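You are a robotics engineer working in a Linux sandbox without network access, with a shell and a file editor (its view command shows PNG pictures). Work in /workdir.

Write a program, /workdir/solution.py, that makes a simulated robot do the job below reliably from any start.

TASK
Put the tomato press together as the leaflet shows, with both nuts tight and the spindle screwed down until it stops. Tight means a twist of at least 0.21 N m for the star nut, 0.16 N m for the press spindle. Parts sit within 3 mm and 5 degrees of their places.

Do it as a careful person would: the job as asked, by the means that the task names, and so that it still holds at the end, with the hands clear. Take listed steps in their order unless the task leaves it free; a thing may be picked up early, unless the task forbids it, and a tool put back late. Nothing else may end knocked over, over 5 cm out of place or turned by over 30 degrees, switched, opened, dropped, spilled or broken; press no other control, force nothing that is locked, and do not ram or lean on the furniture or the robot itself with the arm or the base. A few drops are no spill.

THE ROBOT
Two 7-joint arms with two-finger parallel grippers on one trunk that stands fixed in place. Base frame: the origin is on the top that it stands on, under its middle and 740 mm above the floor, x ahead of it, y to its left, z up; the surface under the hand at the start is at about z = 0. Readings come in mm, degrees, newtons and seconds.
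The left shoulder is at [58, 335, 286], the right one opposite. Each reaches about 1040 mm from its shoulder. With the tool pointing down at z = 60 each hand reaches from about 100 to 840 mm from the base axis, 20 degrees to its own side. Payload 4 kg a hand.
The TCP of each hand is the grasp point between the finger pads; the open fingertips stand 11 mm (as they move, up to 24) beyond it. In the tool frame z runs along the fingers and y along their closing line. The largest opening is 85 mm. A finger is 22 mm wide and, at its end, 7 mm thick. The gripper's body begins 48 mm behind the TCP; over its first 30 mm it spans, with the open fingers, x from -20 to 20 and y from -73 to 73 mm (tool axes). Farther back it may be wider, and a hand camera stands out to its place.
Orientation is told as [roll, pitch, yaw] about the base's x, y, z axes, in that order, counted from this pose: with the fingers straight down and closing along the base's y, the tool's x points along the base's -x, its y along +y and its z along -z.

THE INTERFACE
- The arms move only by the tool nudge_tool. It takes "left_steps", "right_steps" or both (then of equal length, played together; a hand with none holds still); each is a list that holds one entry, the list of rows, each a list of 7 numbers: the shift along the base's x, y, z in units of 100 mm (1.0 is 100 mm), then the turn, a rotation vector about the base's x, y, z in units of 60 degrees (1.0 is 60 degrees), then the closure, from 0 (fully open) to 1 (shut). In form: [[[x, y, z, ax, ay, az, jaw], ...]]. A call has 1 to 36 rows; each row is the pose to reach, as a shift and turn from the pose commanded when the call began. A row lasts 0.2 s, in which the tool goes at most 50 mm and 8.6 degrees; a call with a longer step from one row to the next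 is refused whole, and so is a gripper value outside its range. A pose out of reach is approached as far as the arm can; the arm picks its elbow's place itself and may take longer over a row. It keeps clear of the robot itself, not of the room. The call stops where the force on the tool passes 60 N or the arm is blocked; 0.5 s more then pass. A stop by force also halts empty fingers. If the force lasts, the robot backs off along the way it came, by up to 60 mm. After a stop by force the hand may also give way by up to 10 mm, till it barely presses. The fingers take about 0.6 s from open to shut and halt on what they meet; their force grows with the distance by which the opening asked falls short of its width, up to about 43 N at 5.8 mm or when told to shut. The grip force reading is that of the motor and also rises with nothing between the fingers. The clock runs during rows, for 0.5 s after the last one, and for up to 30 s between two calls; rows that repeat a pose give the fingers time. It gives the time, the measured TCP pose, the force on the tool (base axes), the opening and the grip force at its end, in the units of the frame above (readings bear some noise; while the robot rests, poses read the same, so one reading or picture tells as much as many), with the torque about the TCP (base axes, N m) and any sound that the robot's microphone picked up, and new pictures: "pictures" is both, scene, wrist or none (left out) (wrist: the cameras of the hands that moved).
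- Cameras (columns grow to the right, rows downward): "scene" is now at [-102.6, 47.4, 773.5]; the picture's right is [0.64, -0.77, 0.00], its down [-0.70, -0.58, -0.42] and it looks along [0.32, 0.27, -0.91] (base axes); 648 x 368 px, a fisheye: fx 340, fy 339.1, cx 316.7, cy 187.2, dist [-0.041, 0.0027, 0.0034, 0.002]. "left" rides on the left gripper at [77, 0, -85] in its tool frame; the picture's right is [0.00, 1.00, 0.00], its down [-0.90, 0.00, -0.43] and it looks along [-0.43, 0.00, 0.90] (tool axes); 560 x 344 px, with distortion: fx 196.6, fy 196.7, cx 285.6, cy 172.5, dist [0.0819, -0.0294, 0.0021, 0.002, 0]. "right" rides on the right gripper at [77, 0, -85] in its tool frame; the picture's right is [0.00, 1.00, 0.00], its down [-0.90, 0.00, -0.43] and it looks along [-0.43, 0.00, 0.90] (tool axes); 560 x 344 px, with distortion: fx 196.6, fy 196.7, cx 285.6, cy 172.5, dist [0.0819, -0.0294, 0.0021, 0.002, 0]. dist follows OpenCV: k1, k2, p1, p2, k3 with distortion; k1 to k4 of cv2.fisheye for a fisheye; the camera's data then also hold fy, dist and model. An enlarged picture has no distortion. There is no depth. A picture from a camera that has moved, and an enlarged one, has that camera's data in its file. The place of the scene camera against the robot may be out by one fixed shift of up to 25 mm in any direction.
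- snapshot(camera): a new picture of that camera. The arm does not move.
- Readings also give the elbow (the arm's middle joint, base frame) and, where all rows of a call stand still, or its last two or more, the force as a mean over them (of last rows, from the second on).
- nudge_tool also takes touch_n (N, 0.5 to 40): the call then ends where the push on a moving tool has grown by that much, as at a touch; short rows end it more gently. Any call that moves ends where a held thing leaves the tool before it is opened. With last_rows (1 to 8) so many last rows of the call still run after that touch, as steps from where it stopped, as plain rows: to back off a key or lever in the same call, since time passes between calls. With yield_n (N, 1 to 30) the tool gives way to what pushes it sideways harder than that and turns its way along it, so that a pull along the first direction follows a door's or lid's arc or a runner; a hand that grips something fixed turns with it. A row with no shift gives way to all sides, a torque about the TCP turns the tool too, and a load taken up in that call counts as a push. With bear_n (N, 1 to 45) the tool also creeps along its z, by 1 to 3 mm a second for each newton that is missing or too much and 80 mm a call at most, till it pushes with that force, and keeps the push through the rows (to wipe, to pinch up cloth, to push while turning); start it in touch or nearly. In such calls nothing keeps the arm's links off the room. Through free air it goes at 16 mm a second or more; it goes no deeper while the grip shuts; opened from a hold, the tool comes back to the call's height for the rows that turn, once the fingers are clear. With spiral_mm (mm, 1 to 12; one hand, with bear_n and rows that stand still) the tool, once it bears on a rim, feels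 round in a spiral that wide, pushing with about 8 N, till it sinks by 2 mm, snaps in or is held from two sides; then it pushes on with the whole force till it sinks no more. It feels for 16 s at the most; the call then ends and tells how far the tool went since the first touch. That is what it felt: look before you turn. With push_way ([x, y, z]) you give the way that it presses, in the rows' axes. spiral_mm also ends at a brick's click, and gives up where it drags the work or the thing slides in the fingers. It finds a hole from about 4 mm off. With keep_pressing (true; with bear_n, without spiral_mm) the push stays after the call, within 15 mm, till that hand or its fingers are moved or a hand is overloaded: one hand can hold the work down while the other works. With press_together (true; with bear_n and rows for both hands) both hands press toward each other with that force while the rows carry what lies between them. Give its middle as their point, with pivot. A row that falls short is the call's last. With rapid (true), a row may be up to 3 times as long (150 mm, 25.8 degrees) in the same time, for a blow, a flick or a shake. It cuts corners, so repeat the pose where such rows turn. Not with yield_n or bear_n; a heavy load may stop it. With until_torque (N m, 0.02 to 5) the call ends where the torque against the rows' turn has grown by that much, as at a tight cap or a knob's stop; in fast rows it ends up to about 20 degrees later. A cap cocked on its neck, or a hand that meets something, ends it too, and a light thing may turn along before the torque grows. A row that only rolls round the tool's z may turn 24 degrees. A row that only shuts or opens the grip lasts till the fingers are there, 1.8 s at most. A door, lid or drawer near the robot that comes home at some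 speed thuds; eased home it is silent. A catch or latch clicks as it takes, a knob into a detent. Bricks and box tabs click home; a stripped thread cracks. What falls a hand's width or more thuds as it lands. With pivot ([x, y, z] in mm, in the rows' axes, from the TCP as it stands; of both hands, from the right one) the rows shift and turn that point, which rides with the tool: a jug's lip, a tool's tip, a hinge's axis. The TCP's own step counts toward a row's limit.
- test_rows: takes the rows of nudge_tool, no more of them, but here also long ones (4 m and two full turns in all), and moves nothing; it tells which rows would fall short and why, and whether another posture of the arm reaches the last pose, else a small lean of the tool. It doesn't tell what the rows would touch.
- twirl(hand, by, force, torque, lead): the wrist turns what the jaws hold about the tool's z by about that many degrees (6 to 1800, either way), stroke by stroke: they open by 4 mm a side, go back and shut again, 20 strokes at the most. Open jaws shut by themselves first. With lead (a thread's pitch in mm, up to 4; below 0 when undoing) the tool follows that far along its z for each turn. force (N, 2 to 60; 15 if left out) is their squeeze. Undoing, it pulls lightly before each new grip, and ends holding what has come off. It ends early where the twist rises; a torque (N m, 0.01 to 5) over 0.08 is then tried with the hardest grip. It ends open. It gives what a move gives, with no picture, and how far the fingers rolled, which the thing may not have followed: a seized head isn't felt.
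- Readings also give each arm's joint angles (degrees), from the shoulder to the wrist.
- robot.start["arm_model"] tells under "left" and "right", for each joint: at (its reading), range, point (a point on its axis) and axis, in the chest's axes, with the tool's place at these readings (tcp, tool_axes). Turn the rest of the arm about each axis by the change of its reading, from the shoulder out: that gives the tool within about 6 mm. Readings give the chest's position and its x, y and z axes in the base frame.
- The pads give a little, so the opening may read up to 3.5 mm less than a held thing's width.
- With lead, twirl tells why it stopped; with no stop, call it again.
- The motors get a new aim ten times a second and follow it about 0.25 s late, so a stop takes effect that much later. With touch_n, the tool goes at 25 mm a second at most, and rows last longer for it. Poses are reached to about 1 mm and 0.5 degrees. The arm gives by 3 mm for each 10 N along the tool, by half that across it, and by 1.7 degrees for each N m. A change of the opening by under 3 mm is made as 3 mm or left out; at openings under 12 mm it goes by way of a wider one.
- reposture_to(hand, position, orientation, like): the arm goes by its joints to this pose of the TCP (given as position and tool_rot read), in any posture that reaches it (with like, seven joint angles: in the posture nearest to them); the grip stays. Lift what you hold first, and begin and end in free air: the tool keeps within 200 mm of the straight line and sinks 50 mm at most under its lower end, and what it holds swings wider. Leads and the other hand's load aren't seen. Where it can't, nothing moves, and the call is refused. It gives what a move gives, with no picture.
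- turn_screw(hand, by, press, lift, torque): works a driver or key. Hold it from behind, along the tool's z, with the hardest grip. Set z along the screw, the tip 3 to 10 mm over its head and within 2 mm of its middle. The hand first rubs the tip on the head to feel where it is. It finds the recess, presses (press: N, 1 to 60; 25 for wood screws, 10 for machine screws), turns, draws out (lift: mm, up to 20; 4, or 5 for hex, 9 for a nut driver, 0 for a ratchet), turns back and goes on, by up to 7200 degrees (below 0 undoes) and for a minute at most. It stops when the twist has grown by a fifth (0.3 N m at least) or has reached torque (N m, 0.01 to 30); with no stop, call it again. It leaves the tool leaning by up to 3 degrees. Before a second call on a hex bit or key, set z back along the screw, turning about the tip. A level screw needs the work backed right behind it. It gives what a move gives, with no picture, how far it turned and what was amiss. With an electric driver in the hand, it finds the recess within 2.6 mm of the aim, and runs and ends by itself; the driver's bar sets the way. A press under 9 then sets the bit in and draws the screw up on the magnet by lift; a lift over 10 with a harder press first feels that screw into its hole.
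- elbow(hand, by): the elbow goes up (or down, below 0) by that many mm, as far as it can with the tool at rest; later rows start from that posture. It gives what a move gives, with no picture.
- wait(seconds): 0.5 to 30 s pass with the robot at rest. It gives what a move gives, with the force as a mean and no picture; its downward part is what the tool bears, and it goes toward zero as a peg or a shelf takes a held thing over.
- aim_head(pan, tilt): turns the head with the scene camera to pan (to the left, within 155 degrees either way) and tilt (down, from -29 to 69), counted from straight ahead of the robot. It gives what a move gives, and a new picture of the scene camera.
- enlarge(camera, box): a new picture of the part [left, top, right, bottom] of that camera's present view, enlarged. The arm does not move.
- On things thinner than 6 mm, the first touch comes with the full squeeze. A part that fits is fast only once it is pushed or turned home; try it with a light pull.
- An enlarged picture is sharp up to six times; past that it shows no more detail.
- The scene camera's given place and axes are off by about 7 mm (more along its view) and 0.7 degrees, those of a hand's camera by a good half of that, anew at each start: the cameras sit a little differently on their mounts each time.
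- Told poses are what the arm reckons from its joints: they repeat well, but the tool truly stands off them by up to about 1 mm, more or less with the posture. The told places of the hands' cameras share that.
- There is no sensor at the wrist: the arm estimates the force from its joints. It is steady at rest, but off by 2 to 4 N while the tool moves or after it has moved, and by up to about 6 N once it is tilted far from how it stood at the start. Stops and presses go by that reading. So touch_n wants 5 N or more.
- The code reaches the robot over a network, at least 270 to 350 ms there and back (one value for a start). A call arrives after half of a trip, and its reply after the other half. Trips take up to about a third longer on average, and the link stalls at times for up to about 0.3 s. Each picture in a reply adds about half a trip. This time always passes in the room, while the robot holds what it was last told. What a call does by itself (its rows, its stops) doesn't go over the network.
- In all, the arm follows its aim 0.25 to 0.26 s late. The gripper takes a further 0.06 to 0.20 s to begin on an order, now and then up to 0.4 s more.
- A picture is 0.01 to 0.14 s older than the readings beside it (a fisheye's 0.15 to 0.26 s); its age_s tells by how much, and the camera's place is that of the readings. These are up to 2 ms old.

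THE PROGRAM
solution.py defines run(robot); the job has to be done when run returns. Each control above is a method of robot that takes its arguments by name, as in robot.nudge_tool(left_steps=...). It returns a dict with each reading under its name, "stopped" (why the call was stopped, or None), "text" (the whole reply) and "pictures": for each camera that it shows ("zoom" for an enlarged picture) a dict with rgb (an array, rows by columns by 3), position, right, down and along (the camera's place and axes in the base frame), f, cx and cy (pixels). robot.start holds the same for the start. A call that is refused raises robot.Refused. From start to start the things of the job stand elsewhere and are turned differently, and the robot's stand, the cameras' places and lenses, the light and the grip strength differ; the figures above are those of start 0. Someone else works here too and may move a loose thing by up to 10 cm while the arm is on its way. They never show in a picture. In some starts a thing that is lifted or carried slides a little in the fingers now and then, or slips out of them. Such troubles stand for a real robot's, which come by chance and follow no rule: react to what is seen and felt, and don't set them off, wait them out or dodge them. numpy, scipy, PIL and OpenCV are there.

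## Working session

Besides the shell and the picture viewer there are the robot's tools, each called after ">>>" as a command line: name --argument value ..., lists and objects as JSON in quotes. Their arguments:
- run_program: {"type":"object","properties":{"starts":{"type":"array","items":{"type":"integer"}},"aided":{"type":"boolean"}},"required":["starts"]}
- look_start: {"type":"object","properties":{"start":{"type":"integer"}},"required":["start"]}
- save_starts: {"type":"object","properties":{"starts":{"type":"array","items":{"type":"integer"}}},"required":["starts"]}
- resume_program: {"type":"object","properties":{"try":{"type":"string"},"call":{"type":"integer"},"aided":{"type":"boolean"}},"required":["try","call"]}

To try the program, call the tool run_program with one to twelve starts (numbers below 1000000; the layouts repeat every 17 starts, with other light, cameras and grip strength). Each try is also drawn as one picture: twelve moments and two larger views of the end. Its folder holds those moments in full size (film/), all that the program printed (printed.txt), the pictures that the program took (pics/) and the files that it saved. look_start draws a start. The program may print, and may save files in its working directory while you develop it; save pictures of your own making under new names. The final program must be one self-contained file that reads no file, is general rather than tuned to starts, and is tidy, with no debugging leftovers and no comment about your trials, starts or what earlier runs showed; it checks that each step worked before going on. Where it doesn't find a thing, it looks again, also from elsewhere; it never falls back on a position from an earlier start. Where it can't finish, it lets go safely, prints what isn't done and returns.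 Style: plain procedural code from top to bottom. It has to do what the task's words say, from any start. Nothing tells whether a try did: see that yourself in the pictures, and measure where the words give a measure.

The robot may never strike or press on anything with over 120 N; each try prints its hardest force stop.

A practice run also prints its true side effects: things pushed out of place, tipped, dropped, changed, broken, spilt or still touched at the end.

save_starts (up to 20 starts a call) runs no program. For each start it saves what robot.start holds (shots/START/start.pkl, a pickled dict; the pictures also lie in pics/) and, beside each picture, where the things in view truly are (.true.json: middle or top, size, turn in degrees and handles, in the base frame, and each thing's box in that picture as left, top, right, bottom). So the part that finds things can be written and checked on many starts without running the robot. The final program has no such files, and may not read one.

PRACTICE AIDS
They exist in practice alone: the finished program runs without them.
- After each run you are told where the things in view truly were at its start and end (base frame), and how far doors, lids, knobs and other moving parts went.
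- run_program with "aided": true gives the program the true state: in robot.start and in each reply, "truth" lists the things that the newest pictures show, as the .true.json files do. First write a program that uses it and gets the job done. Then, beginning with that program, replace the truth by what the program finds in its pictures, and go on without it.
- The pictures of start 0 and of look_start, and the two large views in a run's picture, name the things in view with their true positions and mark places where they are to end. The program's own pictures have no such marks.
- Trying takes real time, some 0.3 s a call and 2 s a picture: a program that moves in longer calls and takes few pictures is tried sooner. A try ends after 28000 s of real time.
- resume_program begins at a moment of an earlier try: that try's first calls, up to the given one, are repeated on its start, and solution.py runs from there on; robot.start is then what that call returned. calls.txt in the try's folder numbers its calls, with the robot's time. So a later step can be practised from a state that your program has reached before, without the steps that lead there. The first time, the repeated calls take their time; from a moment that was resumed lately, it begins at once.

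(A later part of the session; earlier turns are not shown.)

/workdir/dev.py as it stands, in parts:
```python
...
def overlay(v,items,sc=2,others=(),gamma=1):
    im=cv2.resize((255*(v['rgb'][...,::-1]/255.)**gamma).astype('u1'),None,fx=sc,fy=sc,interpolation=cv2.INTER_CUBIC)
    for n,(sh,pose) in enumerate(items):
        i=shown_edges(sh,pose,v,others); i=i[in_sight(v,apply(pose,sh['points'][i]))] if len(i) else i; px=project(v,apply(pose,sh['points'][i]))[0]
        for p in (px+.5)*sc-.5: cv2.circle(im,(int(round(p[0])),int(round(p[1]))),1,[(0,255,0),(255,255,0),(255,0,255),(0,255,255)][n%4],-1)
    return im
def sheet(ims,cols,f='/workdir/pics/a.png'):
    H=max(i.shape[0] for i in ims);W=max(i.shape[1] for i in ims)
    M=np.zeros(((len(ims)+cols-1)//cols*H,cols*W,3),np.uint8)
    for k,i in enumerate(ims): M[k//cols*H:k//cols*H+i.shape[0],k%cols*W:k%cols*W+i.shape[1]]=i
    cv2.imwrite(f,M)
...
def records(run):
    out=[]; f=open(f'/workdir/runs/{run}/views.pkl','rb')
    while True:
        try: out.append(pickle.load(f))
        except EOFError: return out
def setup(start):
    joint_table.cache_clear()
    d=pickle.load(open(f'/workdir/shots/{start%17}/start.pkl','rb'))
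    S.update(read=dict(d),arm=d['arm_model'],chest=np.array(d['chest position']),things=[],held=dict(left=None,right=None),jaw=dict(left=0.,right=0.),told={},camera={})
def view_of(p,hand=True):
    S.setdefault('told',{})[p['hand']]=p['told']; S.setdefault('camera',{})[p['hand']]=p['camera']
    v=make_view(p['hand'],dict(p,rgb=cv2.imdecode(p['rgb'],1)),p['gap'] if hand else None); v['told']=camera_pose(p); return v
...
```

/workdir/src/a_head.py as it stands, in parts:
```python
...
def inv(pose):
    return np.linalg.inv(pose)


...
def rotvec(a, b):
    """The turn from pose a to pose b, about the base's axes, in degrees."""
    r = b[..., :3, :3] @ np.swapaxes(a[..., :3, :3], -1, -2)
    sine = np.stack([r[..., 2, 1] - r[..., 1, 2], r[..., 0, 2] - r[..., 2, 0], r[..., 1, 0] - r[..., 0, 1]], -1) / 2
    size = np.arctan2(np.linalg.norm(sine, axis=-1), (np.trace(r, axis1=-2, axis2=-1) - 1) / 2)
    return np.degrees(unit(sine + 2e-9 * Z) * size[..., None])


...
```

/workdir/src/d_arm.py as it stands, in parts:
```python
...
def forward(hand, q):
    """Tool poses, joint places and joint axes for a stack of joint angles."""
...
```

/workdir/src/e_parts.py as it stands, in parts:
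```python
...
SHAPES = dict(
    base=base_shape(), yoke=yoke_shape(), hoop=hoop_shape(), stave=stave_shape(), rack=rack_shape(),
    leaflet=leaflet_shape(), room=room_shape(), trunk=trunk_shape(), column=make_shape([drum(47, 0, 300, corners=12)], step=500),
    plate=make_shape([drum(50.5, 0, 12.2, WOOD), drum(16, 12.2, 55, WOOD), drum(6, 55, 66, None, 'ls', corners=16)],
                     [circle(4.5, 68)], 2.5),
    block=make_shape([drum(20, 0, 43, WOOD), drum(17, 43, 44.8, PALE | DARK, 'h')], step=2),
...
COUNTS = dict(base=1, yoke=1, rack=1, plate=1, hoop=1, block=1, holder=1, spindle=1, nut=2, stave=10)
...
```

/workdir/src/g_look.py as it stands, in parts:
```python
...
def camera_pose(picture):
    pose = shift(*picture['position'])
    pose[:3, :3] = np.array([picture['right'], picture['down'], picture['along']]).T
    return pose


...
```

```bash
cd /workdir; for s in 2 9; do grep -v "   fit\|   new" runs/011_start$s/log.txt | tail -12; tail -4 runs/011_start$s/calls.txt | cut -c1-300; done; grep -v "   fit\|   new\|  pic " runs/011_start16/log.txt | cut -c1-220
```

```text
11     pic 0 survey
14     pic 1 survey
17     pic 2 survey
25     pic 3 survey
27     pic 4 survey
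30     pic 5 survey
33     pic 6 survey
36     pic 7 survey
39     pic 8 survey
39 leaflet 0.4 [510.7 163.1] -46.7
39 leaflet 0.1 [ -99.1 -390.2] -52.7
39 STEP plate 0
33 63.6 s nudge_tool
34 64.7 s reposture_to
35 66.1 s nudge_tool
36 67.1 s reposture_to
12     pic 0 survey
15     pic 1 survey
18     pic 2 survey
25     pic 3 survey
28     pic 4 survey
31     pic 5 survey
34     pic 6 survey
37     pic 7 survey
40     pic 8 survey
40 leaflet 0.4 [ 421.8 -380.2] -0.0
40 leaflet 0.4 [492.2 594.5] -3.1
40 STEP yoke 0
33 67.0 s nudge_tool
34 68.2 s reposture_to
35 69.7 s nudge_tool
36 70.8 s reposture_to
41 leaflet 0.4 [539.4 122.9] -45.6
41 leaflet 0.1 [ -98.6 -408.3] -46.4
41 STEP stave 0
60  pick stave left [471.3 580.   50. ] aim None lean 0.0 open 21 TRUE-est [ 1.7 -1.  -0. ] yaw 59.0 tilt 0 z [0.0, 100.0]
65   feel None [ 0.   0.1 -0.1] [-1.4 -0.9  2. ]
66   gap 9.9 [-1.4 -1.   2.3] [ 0.   0.1 -0. ]
68   lifted 9.9 [ 0.1 -0.2  0.2] [-0.15, 0.04, -0.16]
72   load stave [ 0.  -0.2 -0.7] [-0.4 -0.1  0.1] support 0.94 TRUE-est [-0.5 -1.7 -0.4] yaw -27.0 tilt 1 z [126.0, 226.0]
72   base [ 0.8 -0.2 -0.1] [-0.   0.   0.1] -0.1 support 0.91 TRUE-est [-14.9  13.    0.1] yaw -135.0 tilt 0 z [0.0, 112.0]
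78   feel None [-0.1  0.5 -0.1] [ 0.4 -0.4  1.4]
78   load stave [-0.2 -0.   0. ] [ 0.1  0.1 -0. ] support 0.96 TRUE-est [-0.9 -2.1 -0.7] yaw -27.0 tilt 0 z [49.0, 149.0]
78   base [0.3 0.3 0. ] [-0.  0.  0.] -0.1 support 0.93 TRUE-est [-15.2  12.7   0.1] yaw -135.0 tilt 0 z [0.0, 112.0]
83   feel stopped in row 9 (left hand): the force on the tool changed by as much as was asked; the commanded pose now lies on the row's line, as far along as the tool got [ 0.1 -1.  10.9] [-0.6 -2.9  2.5]
83   seat height [-1.1 -1.1 -1.1]
87   sits [-0.  -1.  -0.1] [-0.2 -0.5 -0. ] support 0.97 TRUE-est [-0.2 -2.7 -1.8] yaw -27.0 tilt 0 z [18.0, 118.0]
87 STEP stave 1
92  pick stave left [566.7 440.5  50. ] aim None lean 0.0 open 21 TRUE-est [-0.7 -2.5 -0. ] yaw 113.0 tilt 0 z [0.0, 100.0]
98   feel None [ 0.5 -0.1  0.2] [-0.4 -0.7  1.4]
100   gap 9.9 [-0.6 -1.5  1.5] [0.3 0.  0.3]
101   lifted 9.9 [-1.1 -1.4 -1. ] [0.12, -0.17, -0.07]
106   load stave [ 0.7 -0.  -0.2] [-0.  1. -0.] support 0.83 TRUE-est [ 0.2 -2.  -4.2] yaw -171.0 tilt 0 z [130.0, 230.0]
106   base [-0.9 -0.3 -0.1] [ 0.  0. -0.] -0.3 support 0.86 TRUE-est [-14.3  12.9   0.2] yaw -135.0 tilt 0 z [0.0, 112.0]
112   feel None [-0.4  0.6 -0.5] [ 0.5 -1.1  1.2]
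112   load stave [-0.6 -0.  -0.4] [-0.   0.5  0. ] support 0.72 TRUE-est [-0.3 -2.2 -5.3] yaw -171.0 tilt 1 z [45.0, 146.0]
112   base [0.1 0.  0.1] [-0.  0.  0.] -0.1 support 0.86 TRUE-est [-14.4  12.9   0.1] yaw -135.0 tilt 0 z [0.0, 112.0]
117   feel stopped in row 7 (left hand): the force on the tool changed by as much as was asked; the commanded pose now lies on the row's line, as far along as the tool got [ 1.4 -1.  15.2] [ 0.6 -1.5  1.8]
117   seat height [ 0.4 -2.   3.2]
120   sits [ 1.2  0.1 -0.3] [ 1.1  0.  -0.1] support 0.97 TRUE-est [ 1.  -2.3 -1.9] yaw -171.0 tilt 0 z [18.0, 118.0]
120 STEP stave 2
125  pick stave left [315.4 500.9   5. ] aim 2 lean 33.0 open 43 TRUE-est [ 1.6 -1.9 -0. ] yaw -92.0 tilt 90 z [0.0, 10.0]
130   feel None [ 0.4  0.  -0.5] [-0.7  0.1  0.2]
132   gap 31.9 [ 1.2 -0.9  1.4] [ 0.6 -0.1 -0.1]
133   lifted 31.9 [-0.5 -1.3 -0.3] [0.09, 0.04, -0.18]
140   load stave [-1.   0.   0.2] [-0.1  2.9 -0.1] support 0.80 TRUE-est [-0.9 -2.7 -0.7] yaw -100.0 tilt 177 z [17.0, 117.0]
143   feel None [0.7 0.  1.9] [-1.4 -0.1  6.3]
153  pick stave left [426.4 732.2  50. ] aim None lean 0.0 open 21 
159   feel None [0.3 0.1 0.4] [-1.1 -0.1  1.3]
160   gap 9.9 [-1.8 -0.8  0.5] [0.3 0.1 0.3]
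162   lifted 9.9 [-1.  -0.3 -1.3] [-0.05, -0.2, -0.26]
166   load stave [ 1.8 -0.1  1.9] [-0.1  0.  -0. ] support 0.94 TRUE-est [-1.   0.2 -0.6] yaw -135.0 tilt 180 z [131.0, 231.0]
166   base [ 1.9 -1.2 -0.2] [0. 0. 0.] -0.4 support 0.86 TRUE-est [-16.2  14.1   0.3] yaw -135.0 tilt 0 z [0.0, 112.0]
172   feel None [-0.3  0.1  0.7] [0.  0.1 1.3]
172   load stave [0.  0.  0.1] [ 0. -0. -0.] support 0.95 TRUE-est [-1.2 -0.5 -0.5] yaw -135.0 tilt 180 z [50.0, 150.0]
172   base [ 0.1 -0.2 -0.1] [ 0.   0.  -0.1] -0.5 support 0.90 TRUE-est [-16.3  14.3   0.5] yaw -135.0 tilt 0 z [0.0, 112.0]
177   feel stopped in row 8 (left hand): the force on the tool changed by as much as was asked; the commanded pose now lies on the row's line, as far along as the tool got [-0.5 -0.2 11. ] [-0.9 -3.7  1.1]
177   seat height [-0.9  0.3 -0.9]
180   sits [-1.7  0.   0. ] [-0.4  0.3  0.1] support 0.92 TRUE-est [-1.3 -0.8 -1.6] yaw -135.0 tilt 180 z [18.0, 118.0]
180 STEP stave 3
192  pick stave left [420.6 514.9   5. ] aim 2 lean 33.0 open 43 TRUE-est [ 0.4  0.1 -0. ] yaw 36.0 tilt 90 z [0.0, 10.0]
198   feel None [-0.  -0.5 -0. ] [-0.2  0.7  2. ]
200   gap 31.9 [-0.2  0.8  2.1] [-0.1 -0.3  0.3]
201   lifted 31.9 [-0.7 -0.6  0.4] [0.09, -0.17, 0.07]
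207   load stave [ 0.2 -0.  -0. ] [-0.  -0.  -0.3] support 0.99 TRUE-est [1.  0.  0.2] yaw 41.0 tilt 180 z [18.0, 118.0]
210   feel None [-0.  -0.6  1.3] [-0.1 -4.1  2.5]
221  pick stave left [370.4 587.1  50. ] aim None lean 0.0 open 21 
226   feel None [0.4 0.1 0.6] [ 0.  -1.6  0.9]
228   gap 9.9 [ 0.1 -1.5  0.7] [0.4 0.1 0.3]
229   lifted 9.9 [ 0.2 -0.1 -0.6] [-0.03, 0.07, -0.17]
233   load stave [-0.5 -0.2 -0.4] [-0.4  0.2  0. ] support 0.96 TRUE-est [ 1.7 -2.  -0.6] yaw 81.0 tilt 180 z [133.0, 233.0]
233   base [-2.6  0.2  0.3] [-0.  -0.   0.1] -0.2 support 0.87 TRUE-est [-13.7  14.2   0.2] yaw -135.0 tilt 0 z [0.0, 112.0]
240   feel None [-0.1  0.2 -0.4] [0.1 0.3 1.4]
240   load stave [-0.1 -0.   0.1] [ 0.1  0.  -0. ] support 0.81 TRUE-est [ 0.9 -1.4 -0.6] yaw 81.0 tilt 180 z [49.0, 149.0]
240   base [-0.  -0.  -0.2] [-0. -0.  0.] -0.4 support 0.89 TRUE-est [-13.7  14.2   0.4] yaw -135.0 tilt 0 z [0.0, 112.0]
244   feel stopped in row 8 (left hand): the force on the tool changed by as much as was asked; the commanded pose now lies on the row's line, as far along as the tool got [ 0.4 -0.4 10.8] [ 0.8 -1.2  0.8]
244   seat height [ 0.4 -0.9 -1.2]
247   sits [ 0.9  0.8 -0. ] [ 0.  -0.1  0.1] support 0.96 TRUE-est [ 1.5 -1.1 -1.7] yaw 81.0 tilt 180 z [18.0, 118.0]
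```

View /workdir/runs/011_start16/film.png

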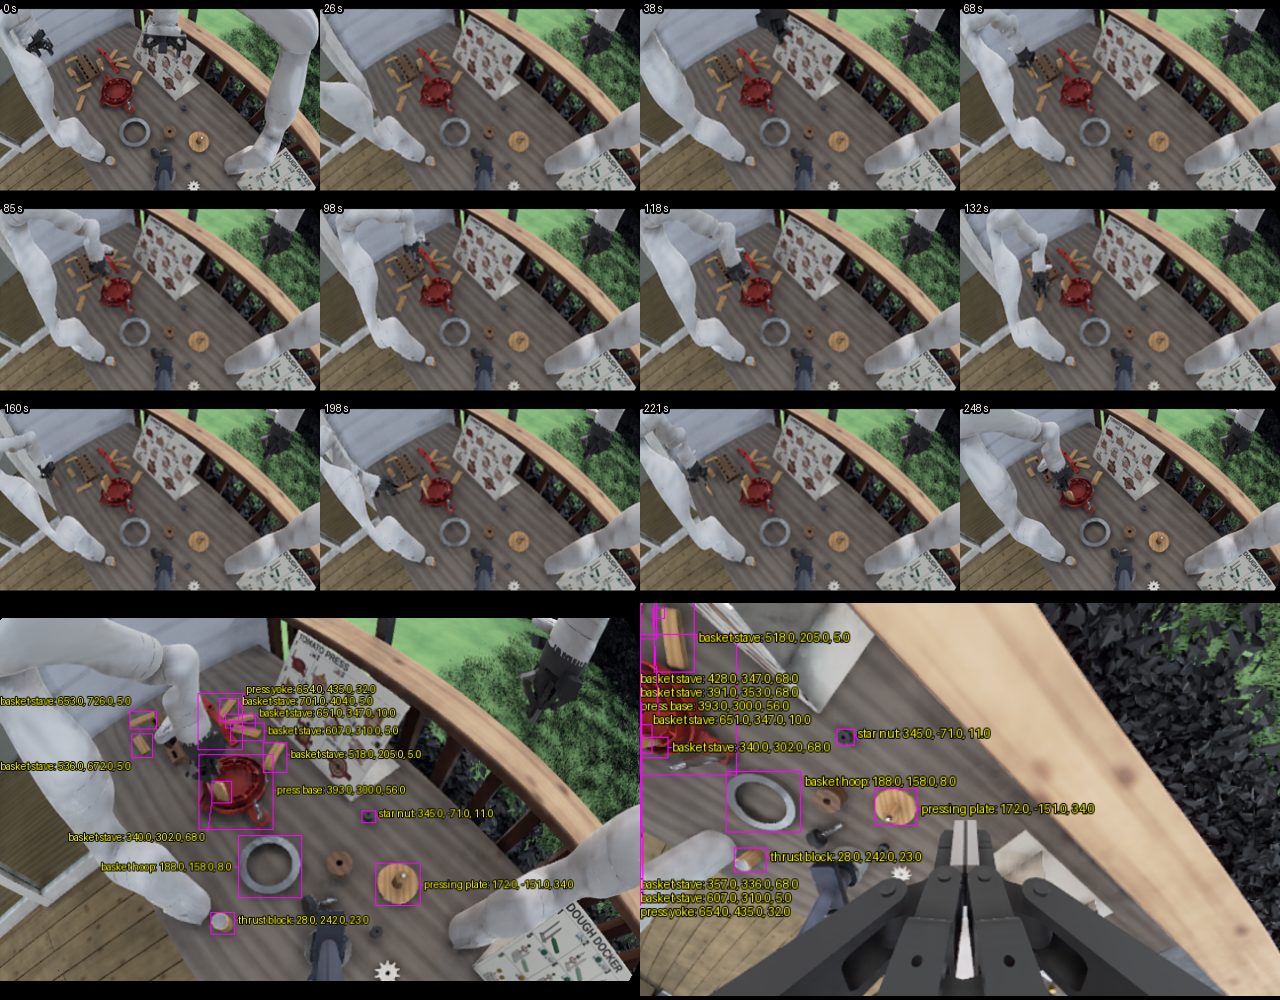

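```bash
cd /workdir; grep "  pic " runs/011_start16/log.txt | tr '\n' ';' | cut -c1-1500; cat > t30.py <<'E'
from dev import *
# show pictures of a run: t30.py run i j k ...
R=records(sys.argv[1]); ims=[]
for i in sys.argv[2:]:
    p=R[int(i)]; v=view_of(p)
    im=overlay(v,[(SHAPES[t['kind']],t['pose']) for t in p['things'] if t['kind'] in COUNTS],1.4)
    cv2.putText(im,i+' '+p['tag'],(5,15),0,.5,(255,255,255)); ims.append(im)
sheet(ims,2)
E
python3 t30.py 011_start16 11 12 18 19 25 26
```

```text
12     pic 0 survey;15     pic 1 survey;18     pic 2 survey;26     pic 3 survey;29     pic 4 survey;32     pic 5 survey;35     pic 6 survey;38     pic 7 survey;41     pic 8 survey;57     pic 9 examine;60     pic 10 examine;72     pic 11 check_load;72     pic 12 locate_press;78     pic 13 check_load;78     pic 14 locate_press;87     pic 15 mount;90     pic 16 examine;92     pic 17 examine;106     pic 18 check_load;106     pic 19 locate_press;112     pic 20 check_load;112     pic 21 locate_press;120     pic 22 mount;122     pic 23 examine;125     pic 24 examine;137     pic 25 set_down;140     pic 26 check_load;151     pic 27 examine;153     pic 28 examine;166     pic 29 check_load;166     pic 30 locate_press;172     pic 31 check_load;172     pic 32 locate_press;180     pic 33 mount;190     pic 34 examine;192     pic 35 examine;205     pic 36 set_down;207     pic 37 check_load;218     pic 38 examine;221     pic 39 examine;233     pic 40 check_load;233     pic 41 locate_press;240     pic 42 check_load;240     pic 43 locate_press;247     pic 44 mount;
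```

View /workdir/pics/a.png

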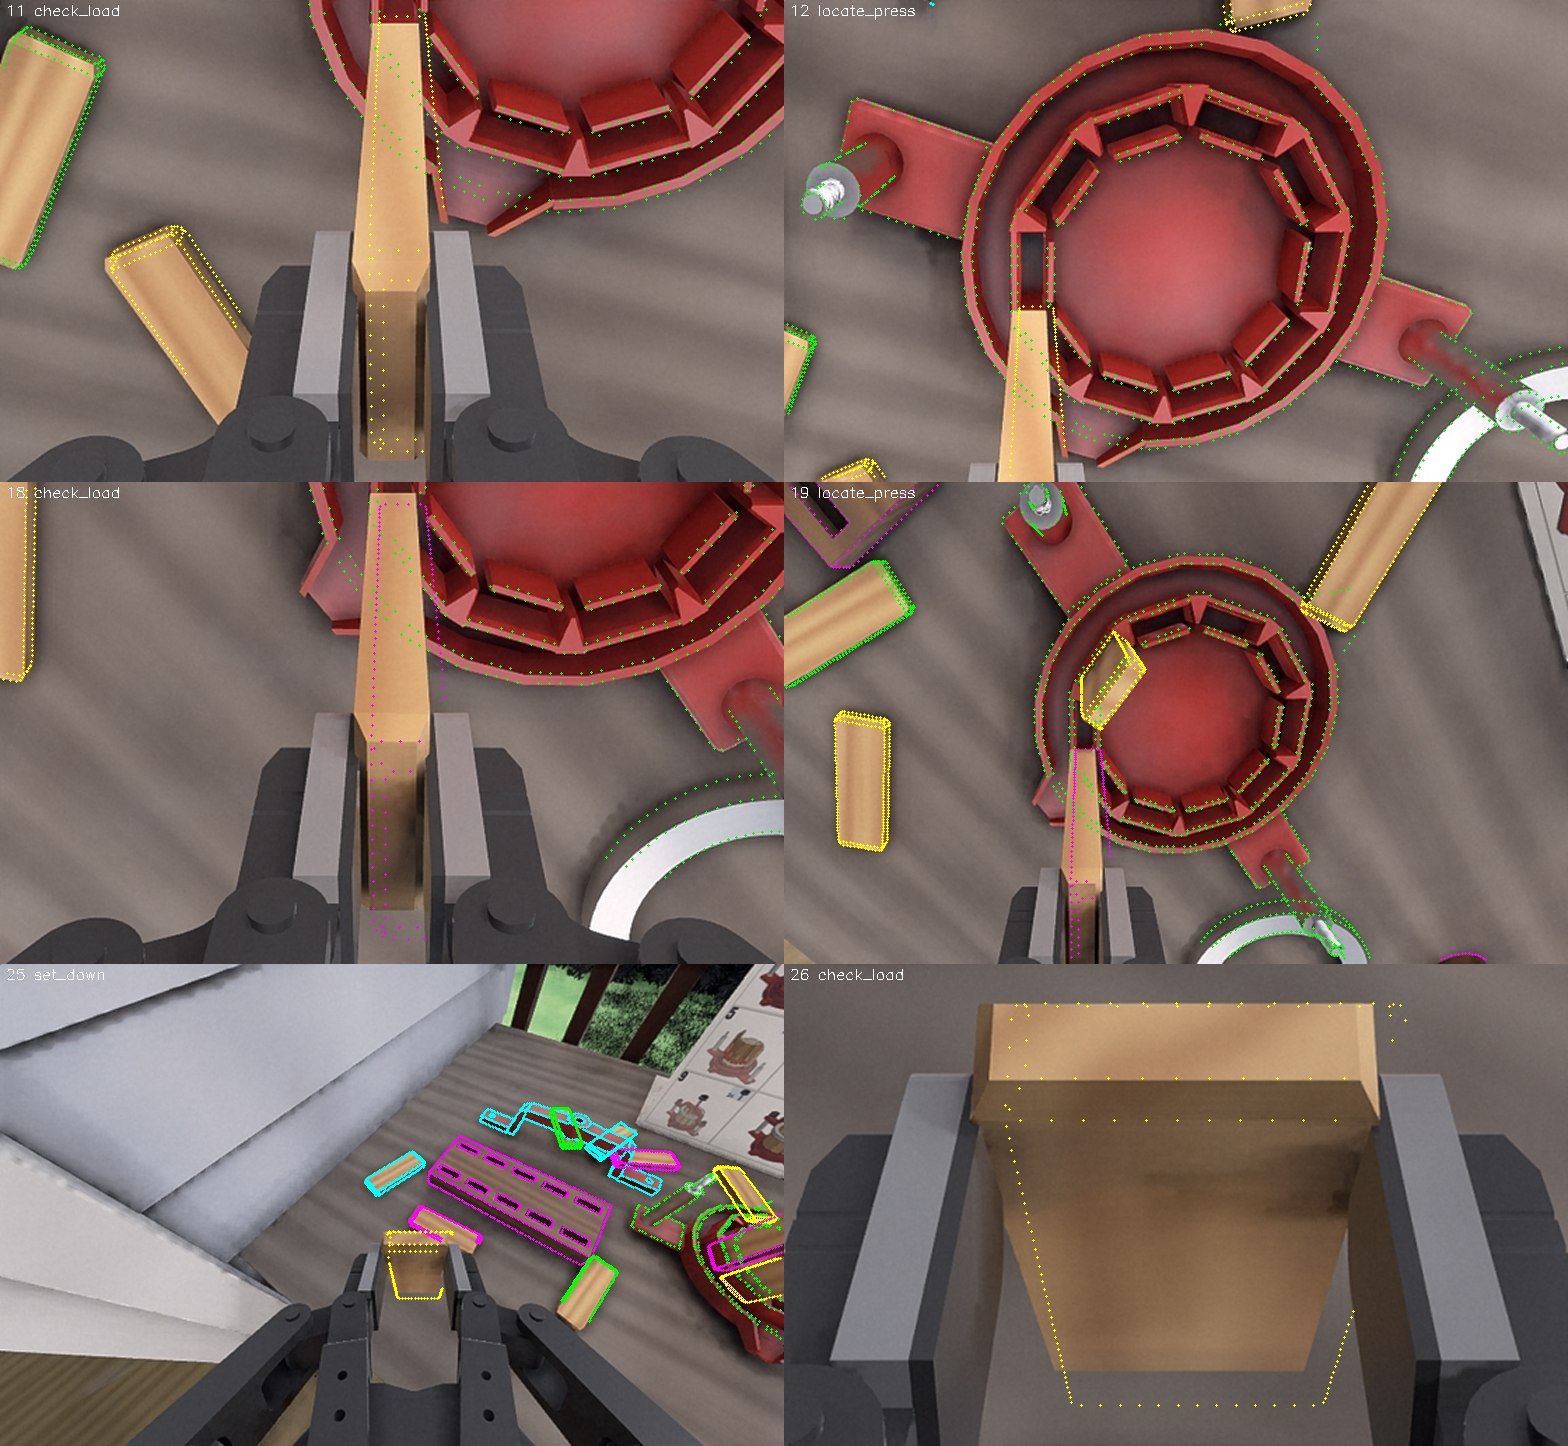

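```bash
cd /workdir; cat > t31.py <<'E'
from dev import *
R=records(sys.argv[1])
for i,p in enumerate(R):
    d=inv(p['tool'])@camera_pose(p)@inv(p['told'])
    print(i,p['hand'],p['tag'],d[:3,3],rotvec(np.eye(4),d),round(p['f']),p.get('age_s'))
print(inv(R[-1]['told'])@R[-1]['camera'], R[-1]['told'])
E
python3 t31.py 011_start16 | head -40;  python3 t31.py 011_start16 | tail -8
```

```text
0 right survey [ 1.6   0.54 -0.1 ] [-0.01 -0.06 -0.07] 189 0.112
1 right survey [ 0.83  0.97 -0.05] [ 0.15 -0.1   0.04] 189 0.114
2 right survey [ 0.7   0.88 -0.37] [ 0.17 -0.12 -0.05] 189 0.103
3 left survey [ 1.02 -0.97  0.8 ] [ 0.14 -0.1  -0.03] 189 0.099
4 left survey [ 1.48 -1.96 -0.24] [-0.03 -0.16 -0.14] 189 0.103
5 left survey [ 0.77 -2.6   0.01] [ 0.01 -0.04 -0.  ] 189 0.127
6 left survey [ 0.49 -1.94 -0.45] [-0.25 -0.11 -0.01] 189 0.102
7 left survey [-0.68 -2.66 -0.15] [-0.16 -0.11 -0.06] 189 0.114
8 left survey [-1.23 -2.2   0.15] [-0.19 -0.13 -0.04] 189 0.125
9 left examine [ 2.2  -0.99  0.14] [ 0.03 -0.07  0.05] 205 0.107
10 left examine [ 0.85 -1.79 -0.37] [ 0.03 -0.15  0.04] 495 0.113
11 left check_load [-0.79 -2.05 -0.18] [-0.02 -0.11 -0.04] 657 0.116
12 left locate_press [-0.73 -2.15 -0.16] [-0.02 -0.1  -0.07] 483 0.1
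13 left check_load [-0.79 -2.08 -0.07] [-0.05 -0.11  0.04] 651 0.113
14 left locate_press [-0.66 -2.16 -0.34] [-0.03 -0.08  0.04] 342 0.117
15 left mount [-0.44 -2.31  0.  ] [-0.15 -0.21  0.01] 541 0.108
16 left examine [-0.74 -1.84 -0.37] [-0.03 -0.1  -0.03] 216 0.121
17 left examine [-1.37 -1.94 -0.2 ] [-0.13 -0.08 -0.05] 509 0.128
18 left check_load [ 0.65 -2.32 -0.37] [-0.07 -0.12  0.02] 657 0.116
19 left locate_press [ 0.74 -2.33 -0.18] [-0.07 -0.13  0.05] 355 0.13
20 left check_load [ 0.45 -2.52 -0.65] [-0.09 -0.1  -0.03] 650 0.113
21 left locate_press [ 0.47 -2.53 -0.73] [-0.09 -0.09 -0.02] 249 0.114
22 left mount [ 0.21 -2.02 -0.38] [-0.02 -0.17 -0.06] 592 0.11
23 left examine [-0.11 -1.86 -0.33] [-0.05 -0.18  0.04] 242 0.103
24 left examine [-0.56 -2.55 -0.35] [-0.12 -0.02  0.  ] 806 0.123
25 left set_down [ 0.75 -2.7   0.44] [ 0.04 -0.16  0.01] 189 0.12
26 left check_load [ 0.68 -2.61 -0.02] [ 0.06 -0.17  0.05] 1142 0.121
27 left examine [-1.43 -1.21  0.05] [-0.1  -0.02 -0.06] 220 0.114
28 left examine [-0.97 -1.02 -0.25] [-0.1  -0.01  0.03] 545 0.104
29 left check_load [-1.07 -0.54  0.18] [-0.04  0.02  0.03] 657 0.107
30 left locate_press [-1.26 -0.52  0.15] [-0.05 -0.01  0.03] 283 0.107
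31 left check_load [-1.04 -0.4  -0.21] [-0.09 -0.06 -0.01] 673 0.107
32 left locate_press [-1.13 -0.48 -0.32] [-0.08 -0.07 -0.02] 214 0.112
33 left mount [-0.33 -0.01 -0.29] [-0.06  0.05 -0.01] 532 0.114
34 left examine [ 0.16 -0.05 -0.34] [-0.1  -0.03  0.06] 313 0.122
35 left examine [ 0.44 -0.44 -0.88] [-0.05  0.04 -0.  ] 582 0.101
36 left set_down [ 0.59 -0.61  0.96] [ 0.13 -0.07  0.09] 189 0.107
37 left check_load [ 1.1  -0.78  0.45] [ 0.06 -0.08  0.08] 1142 0.119
38 left examine [ 1.05 -2.17 -0.15] [ 0.01 -0.19 -0.04] 211 0.126
39 left examine [ 0.25 -1.94  0.09] [-0.07 -0.16  0.02] 488 0.119
44 left mount [ 1.09 -1.17 -0.05] [ 0.11 -0.13 -0.  ] 587 0.105
[[  1.    -0.    -0.    -1.21]
 [  0.     1.     0.    -1.64]
 [  0.    -0.     1.   -11.39]
 [  0.     0.     0.     1.  ]] [[  0.    -0.9   -0.43  75.7 ]
 [  1.     0.     0.     1.3 ]
 [  0.    -0.43   0.9  -82.9 ]
 [  0.     0.     0.     1.  ]]
```

```bash
cd /workdir; cat > t31.py <<'E'
from dev import *
R=records(sys.argv[1]); setup(16)
for i,p in enumerate(R):
    if p['hand']!='left': continue
    vt=camera_pose(p)@inv(p['told']); fk=forward('left',p['q']['left'][None])[0][0]
    print(i,p['tag'][:6],'cam-tool',(vt-p['tool'])[:3,3],'fk-tool',(fk-p['tool'])[:3,3],'cam-fk',(vt-fk)[:3,3],'camerapos',np.array(p['position'])-(p['tool']@p['told'])[:3,3], p['q']['left'].round())
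E
python3 t31.py 011_start16 | cut -c1-200; cat runs/011_start16/pics/$(ls runs/011_start16/pics | grep zoom.json | tail -1)
```

```text
3 survey cam-tool [-0.93  1.29 -0.3 ] fk-tool [-0.27  0.18 -0.02] cam-fk [-0.67  1.11 -0.28] camerapos [-0.75  1.48 -0.37] [-54.  -3.  32.  92.   3.  66.  -2.]
4 survey cam-tool [-1.33  2.07  0.25] fk-tool [-0.    0.16  0.13] cam-fk [-1.33  1.91  0.11] camerapos [-1.46  2.38  0.04] [-44.  -9.  21.  91.   3.  96.  -4.]
5 survey cam-tool [-1.46  2.27  0.33] fk-tool [-0.09  0.64  0.93] cam-fk [-1.37  1.62 -0.6 ] camerapos [-1.39  2.31  0.3 ] [-35.  -2.  13.  92.   1.  66.  -1.]
6 survey cam-tool [0.08 1.97 0.56] fk-tool [ 0.3  -0.16 -0.15] cam-fk [-0.22  2.13  0.71] camerapos [0.22 2.35 0.46] [-15.  -2.  -6.  88.  -1.  79.   1.]
7 survey cam-tool [0.97 2.57 0.09] fk-tool [ 0.43  0.45 -0.07] cam-fk [0.55 2.12 0.15] camerapos [ 1.29  2.73 -0.05] [  9.   4. -28.  80.   2.  91.  -2.]
8 survey cam-tool [ 1.36  2.13 -0.04] fk-tool [ 0.31 -0.13  0.41] cam-fk [ 1.05  2.26 -0.45] camerapos [ 1.74  2.13 -0.23] [ 24.   4. -40.  81.   2. 101.  -3.]
9 examin cam-tool [ 0.22  2.4  -0.15] fk-tool [-0.    0.18  0.12] cam-fk [ 0.22  2.22 -0.27] camerapos [ 0.38  2.43 -0.24] [-31.  32.   0.  93.  -0.  55. -29.]
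10 examin cam-tool [-1.09  1.66  0.38] fk-tool [-0.07  0.41  0.18] cam-fk [-1.02  1.25  0.19] camerapos [-0.89  1.79  0.17] [-31.  33.   0.  93.   0.  54. -27.]
11 check_ cam-tool [0.23 2.18 0.18] fk-tool [-0.32 -0.44 -0.2 ] cam-fk [0.55 2.62 0.38] camerapos [0.41 2.18 0.03] [-24.  15. -26. 106.   8.  60.  22.]
12 locate cam-tool [0.32 2.25 0.16] fk-tool [-0.32 -0.44 -0.2 ] cam-fk [0.64 2.68 0.36] camerapos [0.51 2.28 0.03] [-24.  15. -26. 106.   8.  60.  22.]
13 check_ cam-tool [0.23 2.21 0.08] fk-tool [0.53 0.68 0.31] cam-fk [-0.3   1.53 -0.23] camerapos [ 0.37  2.16 -0.05] [-21.  22. -23. 114.  12.  46.  17.]
14 locate cam-tool [0.38 2.22 0.35] fk-tool [0.53 0.68 0.31] cam-fk [-0.15  1.54  0.04] camerapos [0.47 2.16 0.25] [-21.  22. -23. 114.  12.  46.  17.]
15 mount cam-tool [0.65 2.26 0.  ] fk-tool [-0.03 -0.37  0.17] cam-fk [ 0.67  2.63 -0.16] camerapos [ 1.02  2.3  -0.27] [-21.  21. -24. 113.  11.  48.  18.]
16 examin cam-tool [1.34 1.46 0.36] fk-tool [0.07 0.01 0.05] cam-fk [1.27 1.44 0.31] camerapos [1.48 1.35 0.23] [-29.  40. -29.  84.  21.  62.  60.]
17 examin cam-tool [1.26 2.01 0.21] fk-tool [-0.37  0.65  0.24] cam-fk [ 1.63  1.36 -0.04] camerapos [1.53 2.   0.11] [-30.  41. -29.  85.  22.  60.  62.]
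18 check_ cam-tool [0.29 2.39 0.35] fk-tool [ 0.27 -0.01  0.41] cam-fk [ 0.02  2.4  -0.05] camerapos [0.46 2.47 0.19] [-22.   9. -20. 111.   3.  60.  -8.]
19 locate cam-tool [0.37 2.42 0.17] fk-tool [ 0.27 -0.01  0.41] cam-fk [ 0.1   2.42 -0.24] camerapos [ 0.56  2.47 -0.01] [-22.   9. -20. 111.   3.  60.  -8.]
20 check_ cam-tool [0.07 2.56 0.64] fk-tool [0.06 0.55 0.16] cam-fk [0.01 2.01 0.49] camerapos [0.19 2.74 0.5 ] [-20.  18. -18. 119.   8.  45. -12.]
21 locate cam-tool [0.09 2.57 0.72] fk-tool [0.06 0.55 0.16] cam-fk [0.03 2.02 0.57] camerapos [0.19 2.74 0.6 ] [-20.  18. -18. 119.   8.  45. -12.]
22 mount cam-tool [-0.09  2.02  0.38] fk-tool [-0.48 -0.48 -0.12] cam-fk [0.38 2.51 0.5 ] camerapos [0.13 2.17 0.15] [-19.  17. -18. 118.   7.  48. -12.]
23 examin cam-tool [0.13 1.86 0.33] fk-tool [0.55 0.03 0.59] cam-fk [-0.42  1.83 -0.25] camerapos [0.22 1.86 0.  ] [-26.  41. -12.  88.  16.  85.  10.]
24 examin cam-tool [-0.2   2.56  0.61] fk-tool [0.49 0.29 0.52] cam-fk [-0.69  2.26  0.09] camerapos [-0.18  2.72  0.58] [-25.  50. -11.  92.  19.  73.   6.]
25 set_do cam-tool [1.23 2.52 0.4 ] fk-tool [0.33 0.34 0.11] cam-fk [0.9  2.18 0.29] camerapos [1.5  2.38 0.47] [-114.   53.  -60.  101.  -21.   37.   98.]
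26 check_ cam-tool [0.8  2.51 0.6 ] fk-tool [-0.2   1.02  0.55] cam-fk [1.   1.49 0.05] camerapos [1.09 2.28 0.67] [-112.   66.  -56.  103.  -17.   26.  106.]
27 examin cam-tool [ 1.44  1.2  -0.05] fk-tool [ 0.37 -0.26 -0.17] cam-fk [1.07 1.46 0.12] camerapos [ 1.65  1.14 -0.07] [-69.  46. -40.  78.  31.  67. 125.]
28 examin cam-tool [1.18 0.77 0.25] fk-tool [-0.43 -0.23  0.02] cam-fk [1.61 1.   0.23] camerapos [1.27 0.74 0.23] [-69.  47. -40.  78.  31.  66. 125.]
29 check_ cam-tool [ 1.13  0.38 -0.19] fk-tool [0.45 0.36 0.15] cam-fk [ 0.69  0.02 -0.33] camerapos [ 1.16  0.39 -0.16] [-60.  11. -66. 116.  11.  60. 124.]
30 locate cam-tool [ 1.25  0.53 -0.15] fk-tool [0.45 0.36 0.15] cam-fk [ 0.81  0.17 -0.3 ] camerapos [ 1.26  0.49 -0.16] [-60.  11. -66. 116.  11.  60. 124.]
31 check_ cam-tool [1.02 0.45 0.22] fk-tool [0.1  0.4  0.41] cam-fk [ 0.92  0.05 -0.19] camerapos [1.06 0.3  0.14] [-47.  21. -56. 125.  24.  46. 110.]
32 locate cam-tool [1.14 0.46 0.32] fk-tool [0.1  0.4  0.41] cam-fk [ 1.03  0.06 -0.08] camerapos [1.16 0.3  0.24] [-47.  21. -56. 125.  24.  46. 110.]
33 mount cam-tool [0.24 0.22 0.29] fk-tool [ 0.24 -0.16  0.3 ] cam-fk [ 0.    0.39 -0.01] camerapos [0.35 0.22 0.36] [-47.  20. -57. 123.  23.  48. 111.]
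34 examin cam-tool [-0.22  0.23  0.2 ] fk-tool [ 0.06 -0.13  0.27] cam-fk [-0.28  0.35 -0.07] camerapos [-0.27  0.2   0.15] [-56.  32.   4. 105. -36.  63. -43.]
35 examin cam-tool [-0.86  0.43  0.49] fk-tool [-0.19 -0.15  0.19] cam-fk [-0.67  0.58  0.3 ] camerapos [-0.91  0.38  0.56] [-59.  43.   1. 109. -41.  51. -34.]
36 set_do cam-tool [-1.19  0.47 -0.02] fk-tool [0.17 0.81 0.33] cam-fk [-1.35 -0.34 -0.35] camerapos [-1.03  0.79  0.02] [  21.   46.   43.   96.   23.   74. -123.]
37 check_ cam-tool [-1.23  0.25  0.67] fk-tool [-0.21  0.44  0.43] cam-fk [-1.02 -0.19  0.25] camerapos [-1.16  0.5   0.71] [  19.   58.   40.   98.   18.   63. -129.]
38 examin cam-tool [-0.59  2.34  0.15] fk-tool [-0.17  0.13 -0.3 ] cam-fk [-0.42  2.21  0.45] camerapos [-0.41  2.54 -0.1 ] [-40.  24.  -1. 108.   0.  48.  -1.]
39 examin cam-tool [-1.08  1.63 -0.09] fk-tool [0.26 0.28 0.23] cam-fk [-1.34  1.35 -0.31] camerapos [-0.95  1.83 -0.3 ] [-40.  25.  -0. 109.   0.  47.  -1.]
40 check_ cam-tool [-1.27  1.93  0.18] fk-tool [-0.48  0.07 -0.07] cam-fk [-0.79  1.86  0.25] camerapos [-1.37  2.19 -0.03] [  8.   2.   3. 119.  -0.  59. -85.]
41 locate cam-tool [-1.21  1.83 -0.12] fk-tool [-0.48  0.07 -0.07] cam-fk [-0.73  1.76 -0.05] camerapos [-1.87  2.19 -0.33] [  8.   2.   3. 119.  -0.  59. -85.]
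42 check_ cam-tool [-1.09  1.42  0.23] fk-tool [-0.51 -0.14 -0.21] cam-fk [-0.58  1.56  0.43] camerapos [-0.94  1.58  0.05] [  7.  11.   3. 129.  -1.  42. -84.]
43 locate cam-tool [-0.97  1.42  0.32] fk-tool [-0.51 -0.14 -0.21] cam-fk [-0.46  1.56  0.53] camerapos [-0.84  1.58  0.15] [  7.  11.   3. 129.  -1.  42. -84.]
44 mount cam-tool [-0.98  1.26  0.05] fk-tool [0.02 0.46 0.03] cam-fk [-1.    0.8   0.02] camerapos [-0.8   1.42 -0.13] [  8.   9.   3. 128.  -1.  43. -85.]
{"position": [351.8, 380.1, 243.5], "right": [0.9879, -0.1545, -0.008], "down": [-0.1357, -0.8905, 0.4342], "along": [-0.0741, -0.4279, -0.9008], "f": 586.7, "cx": 289.5, "cy": 161.8, "age_s": 0.105}
```

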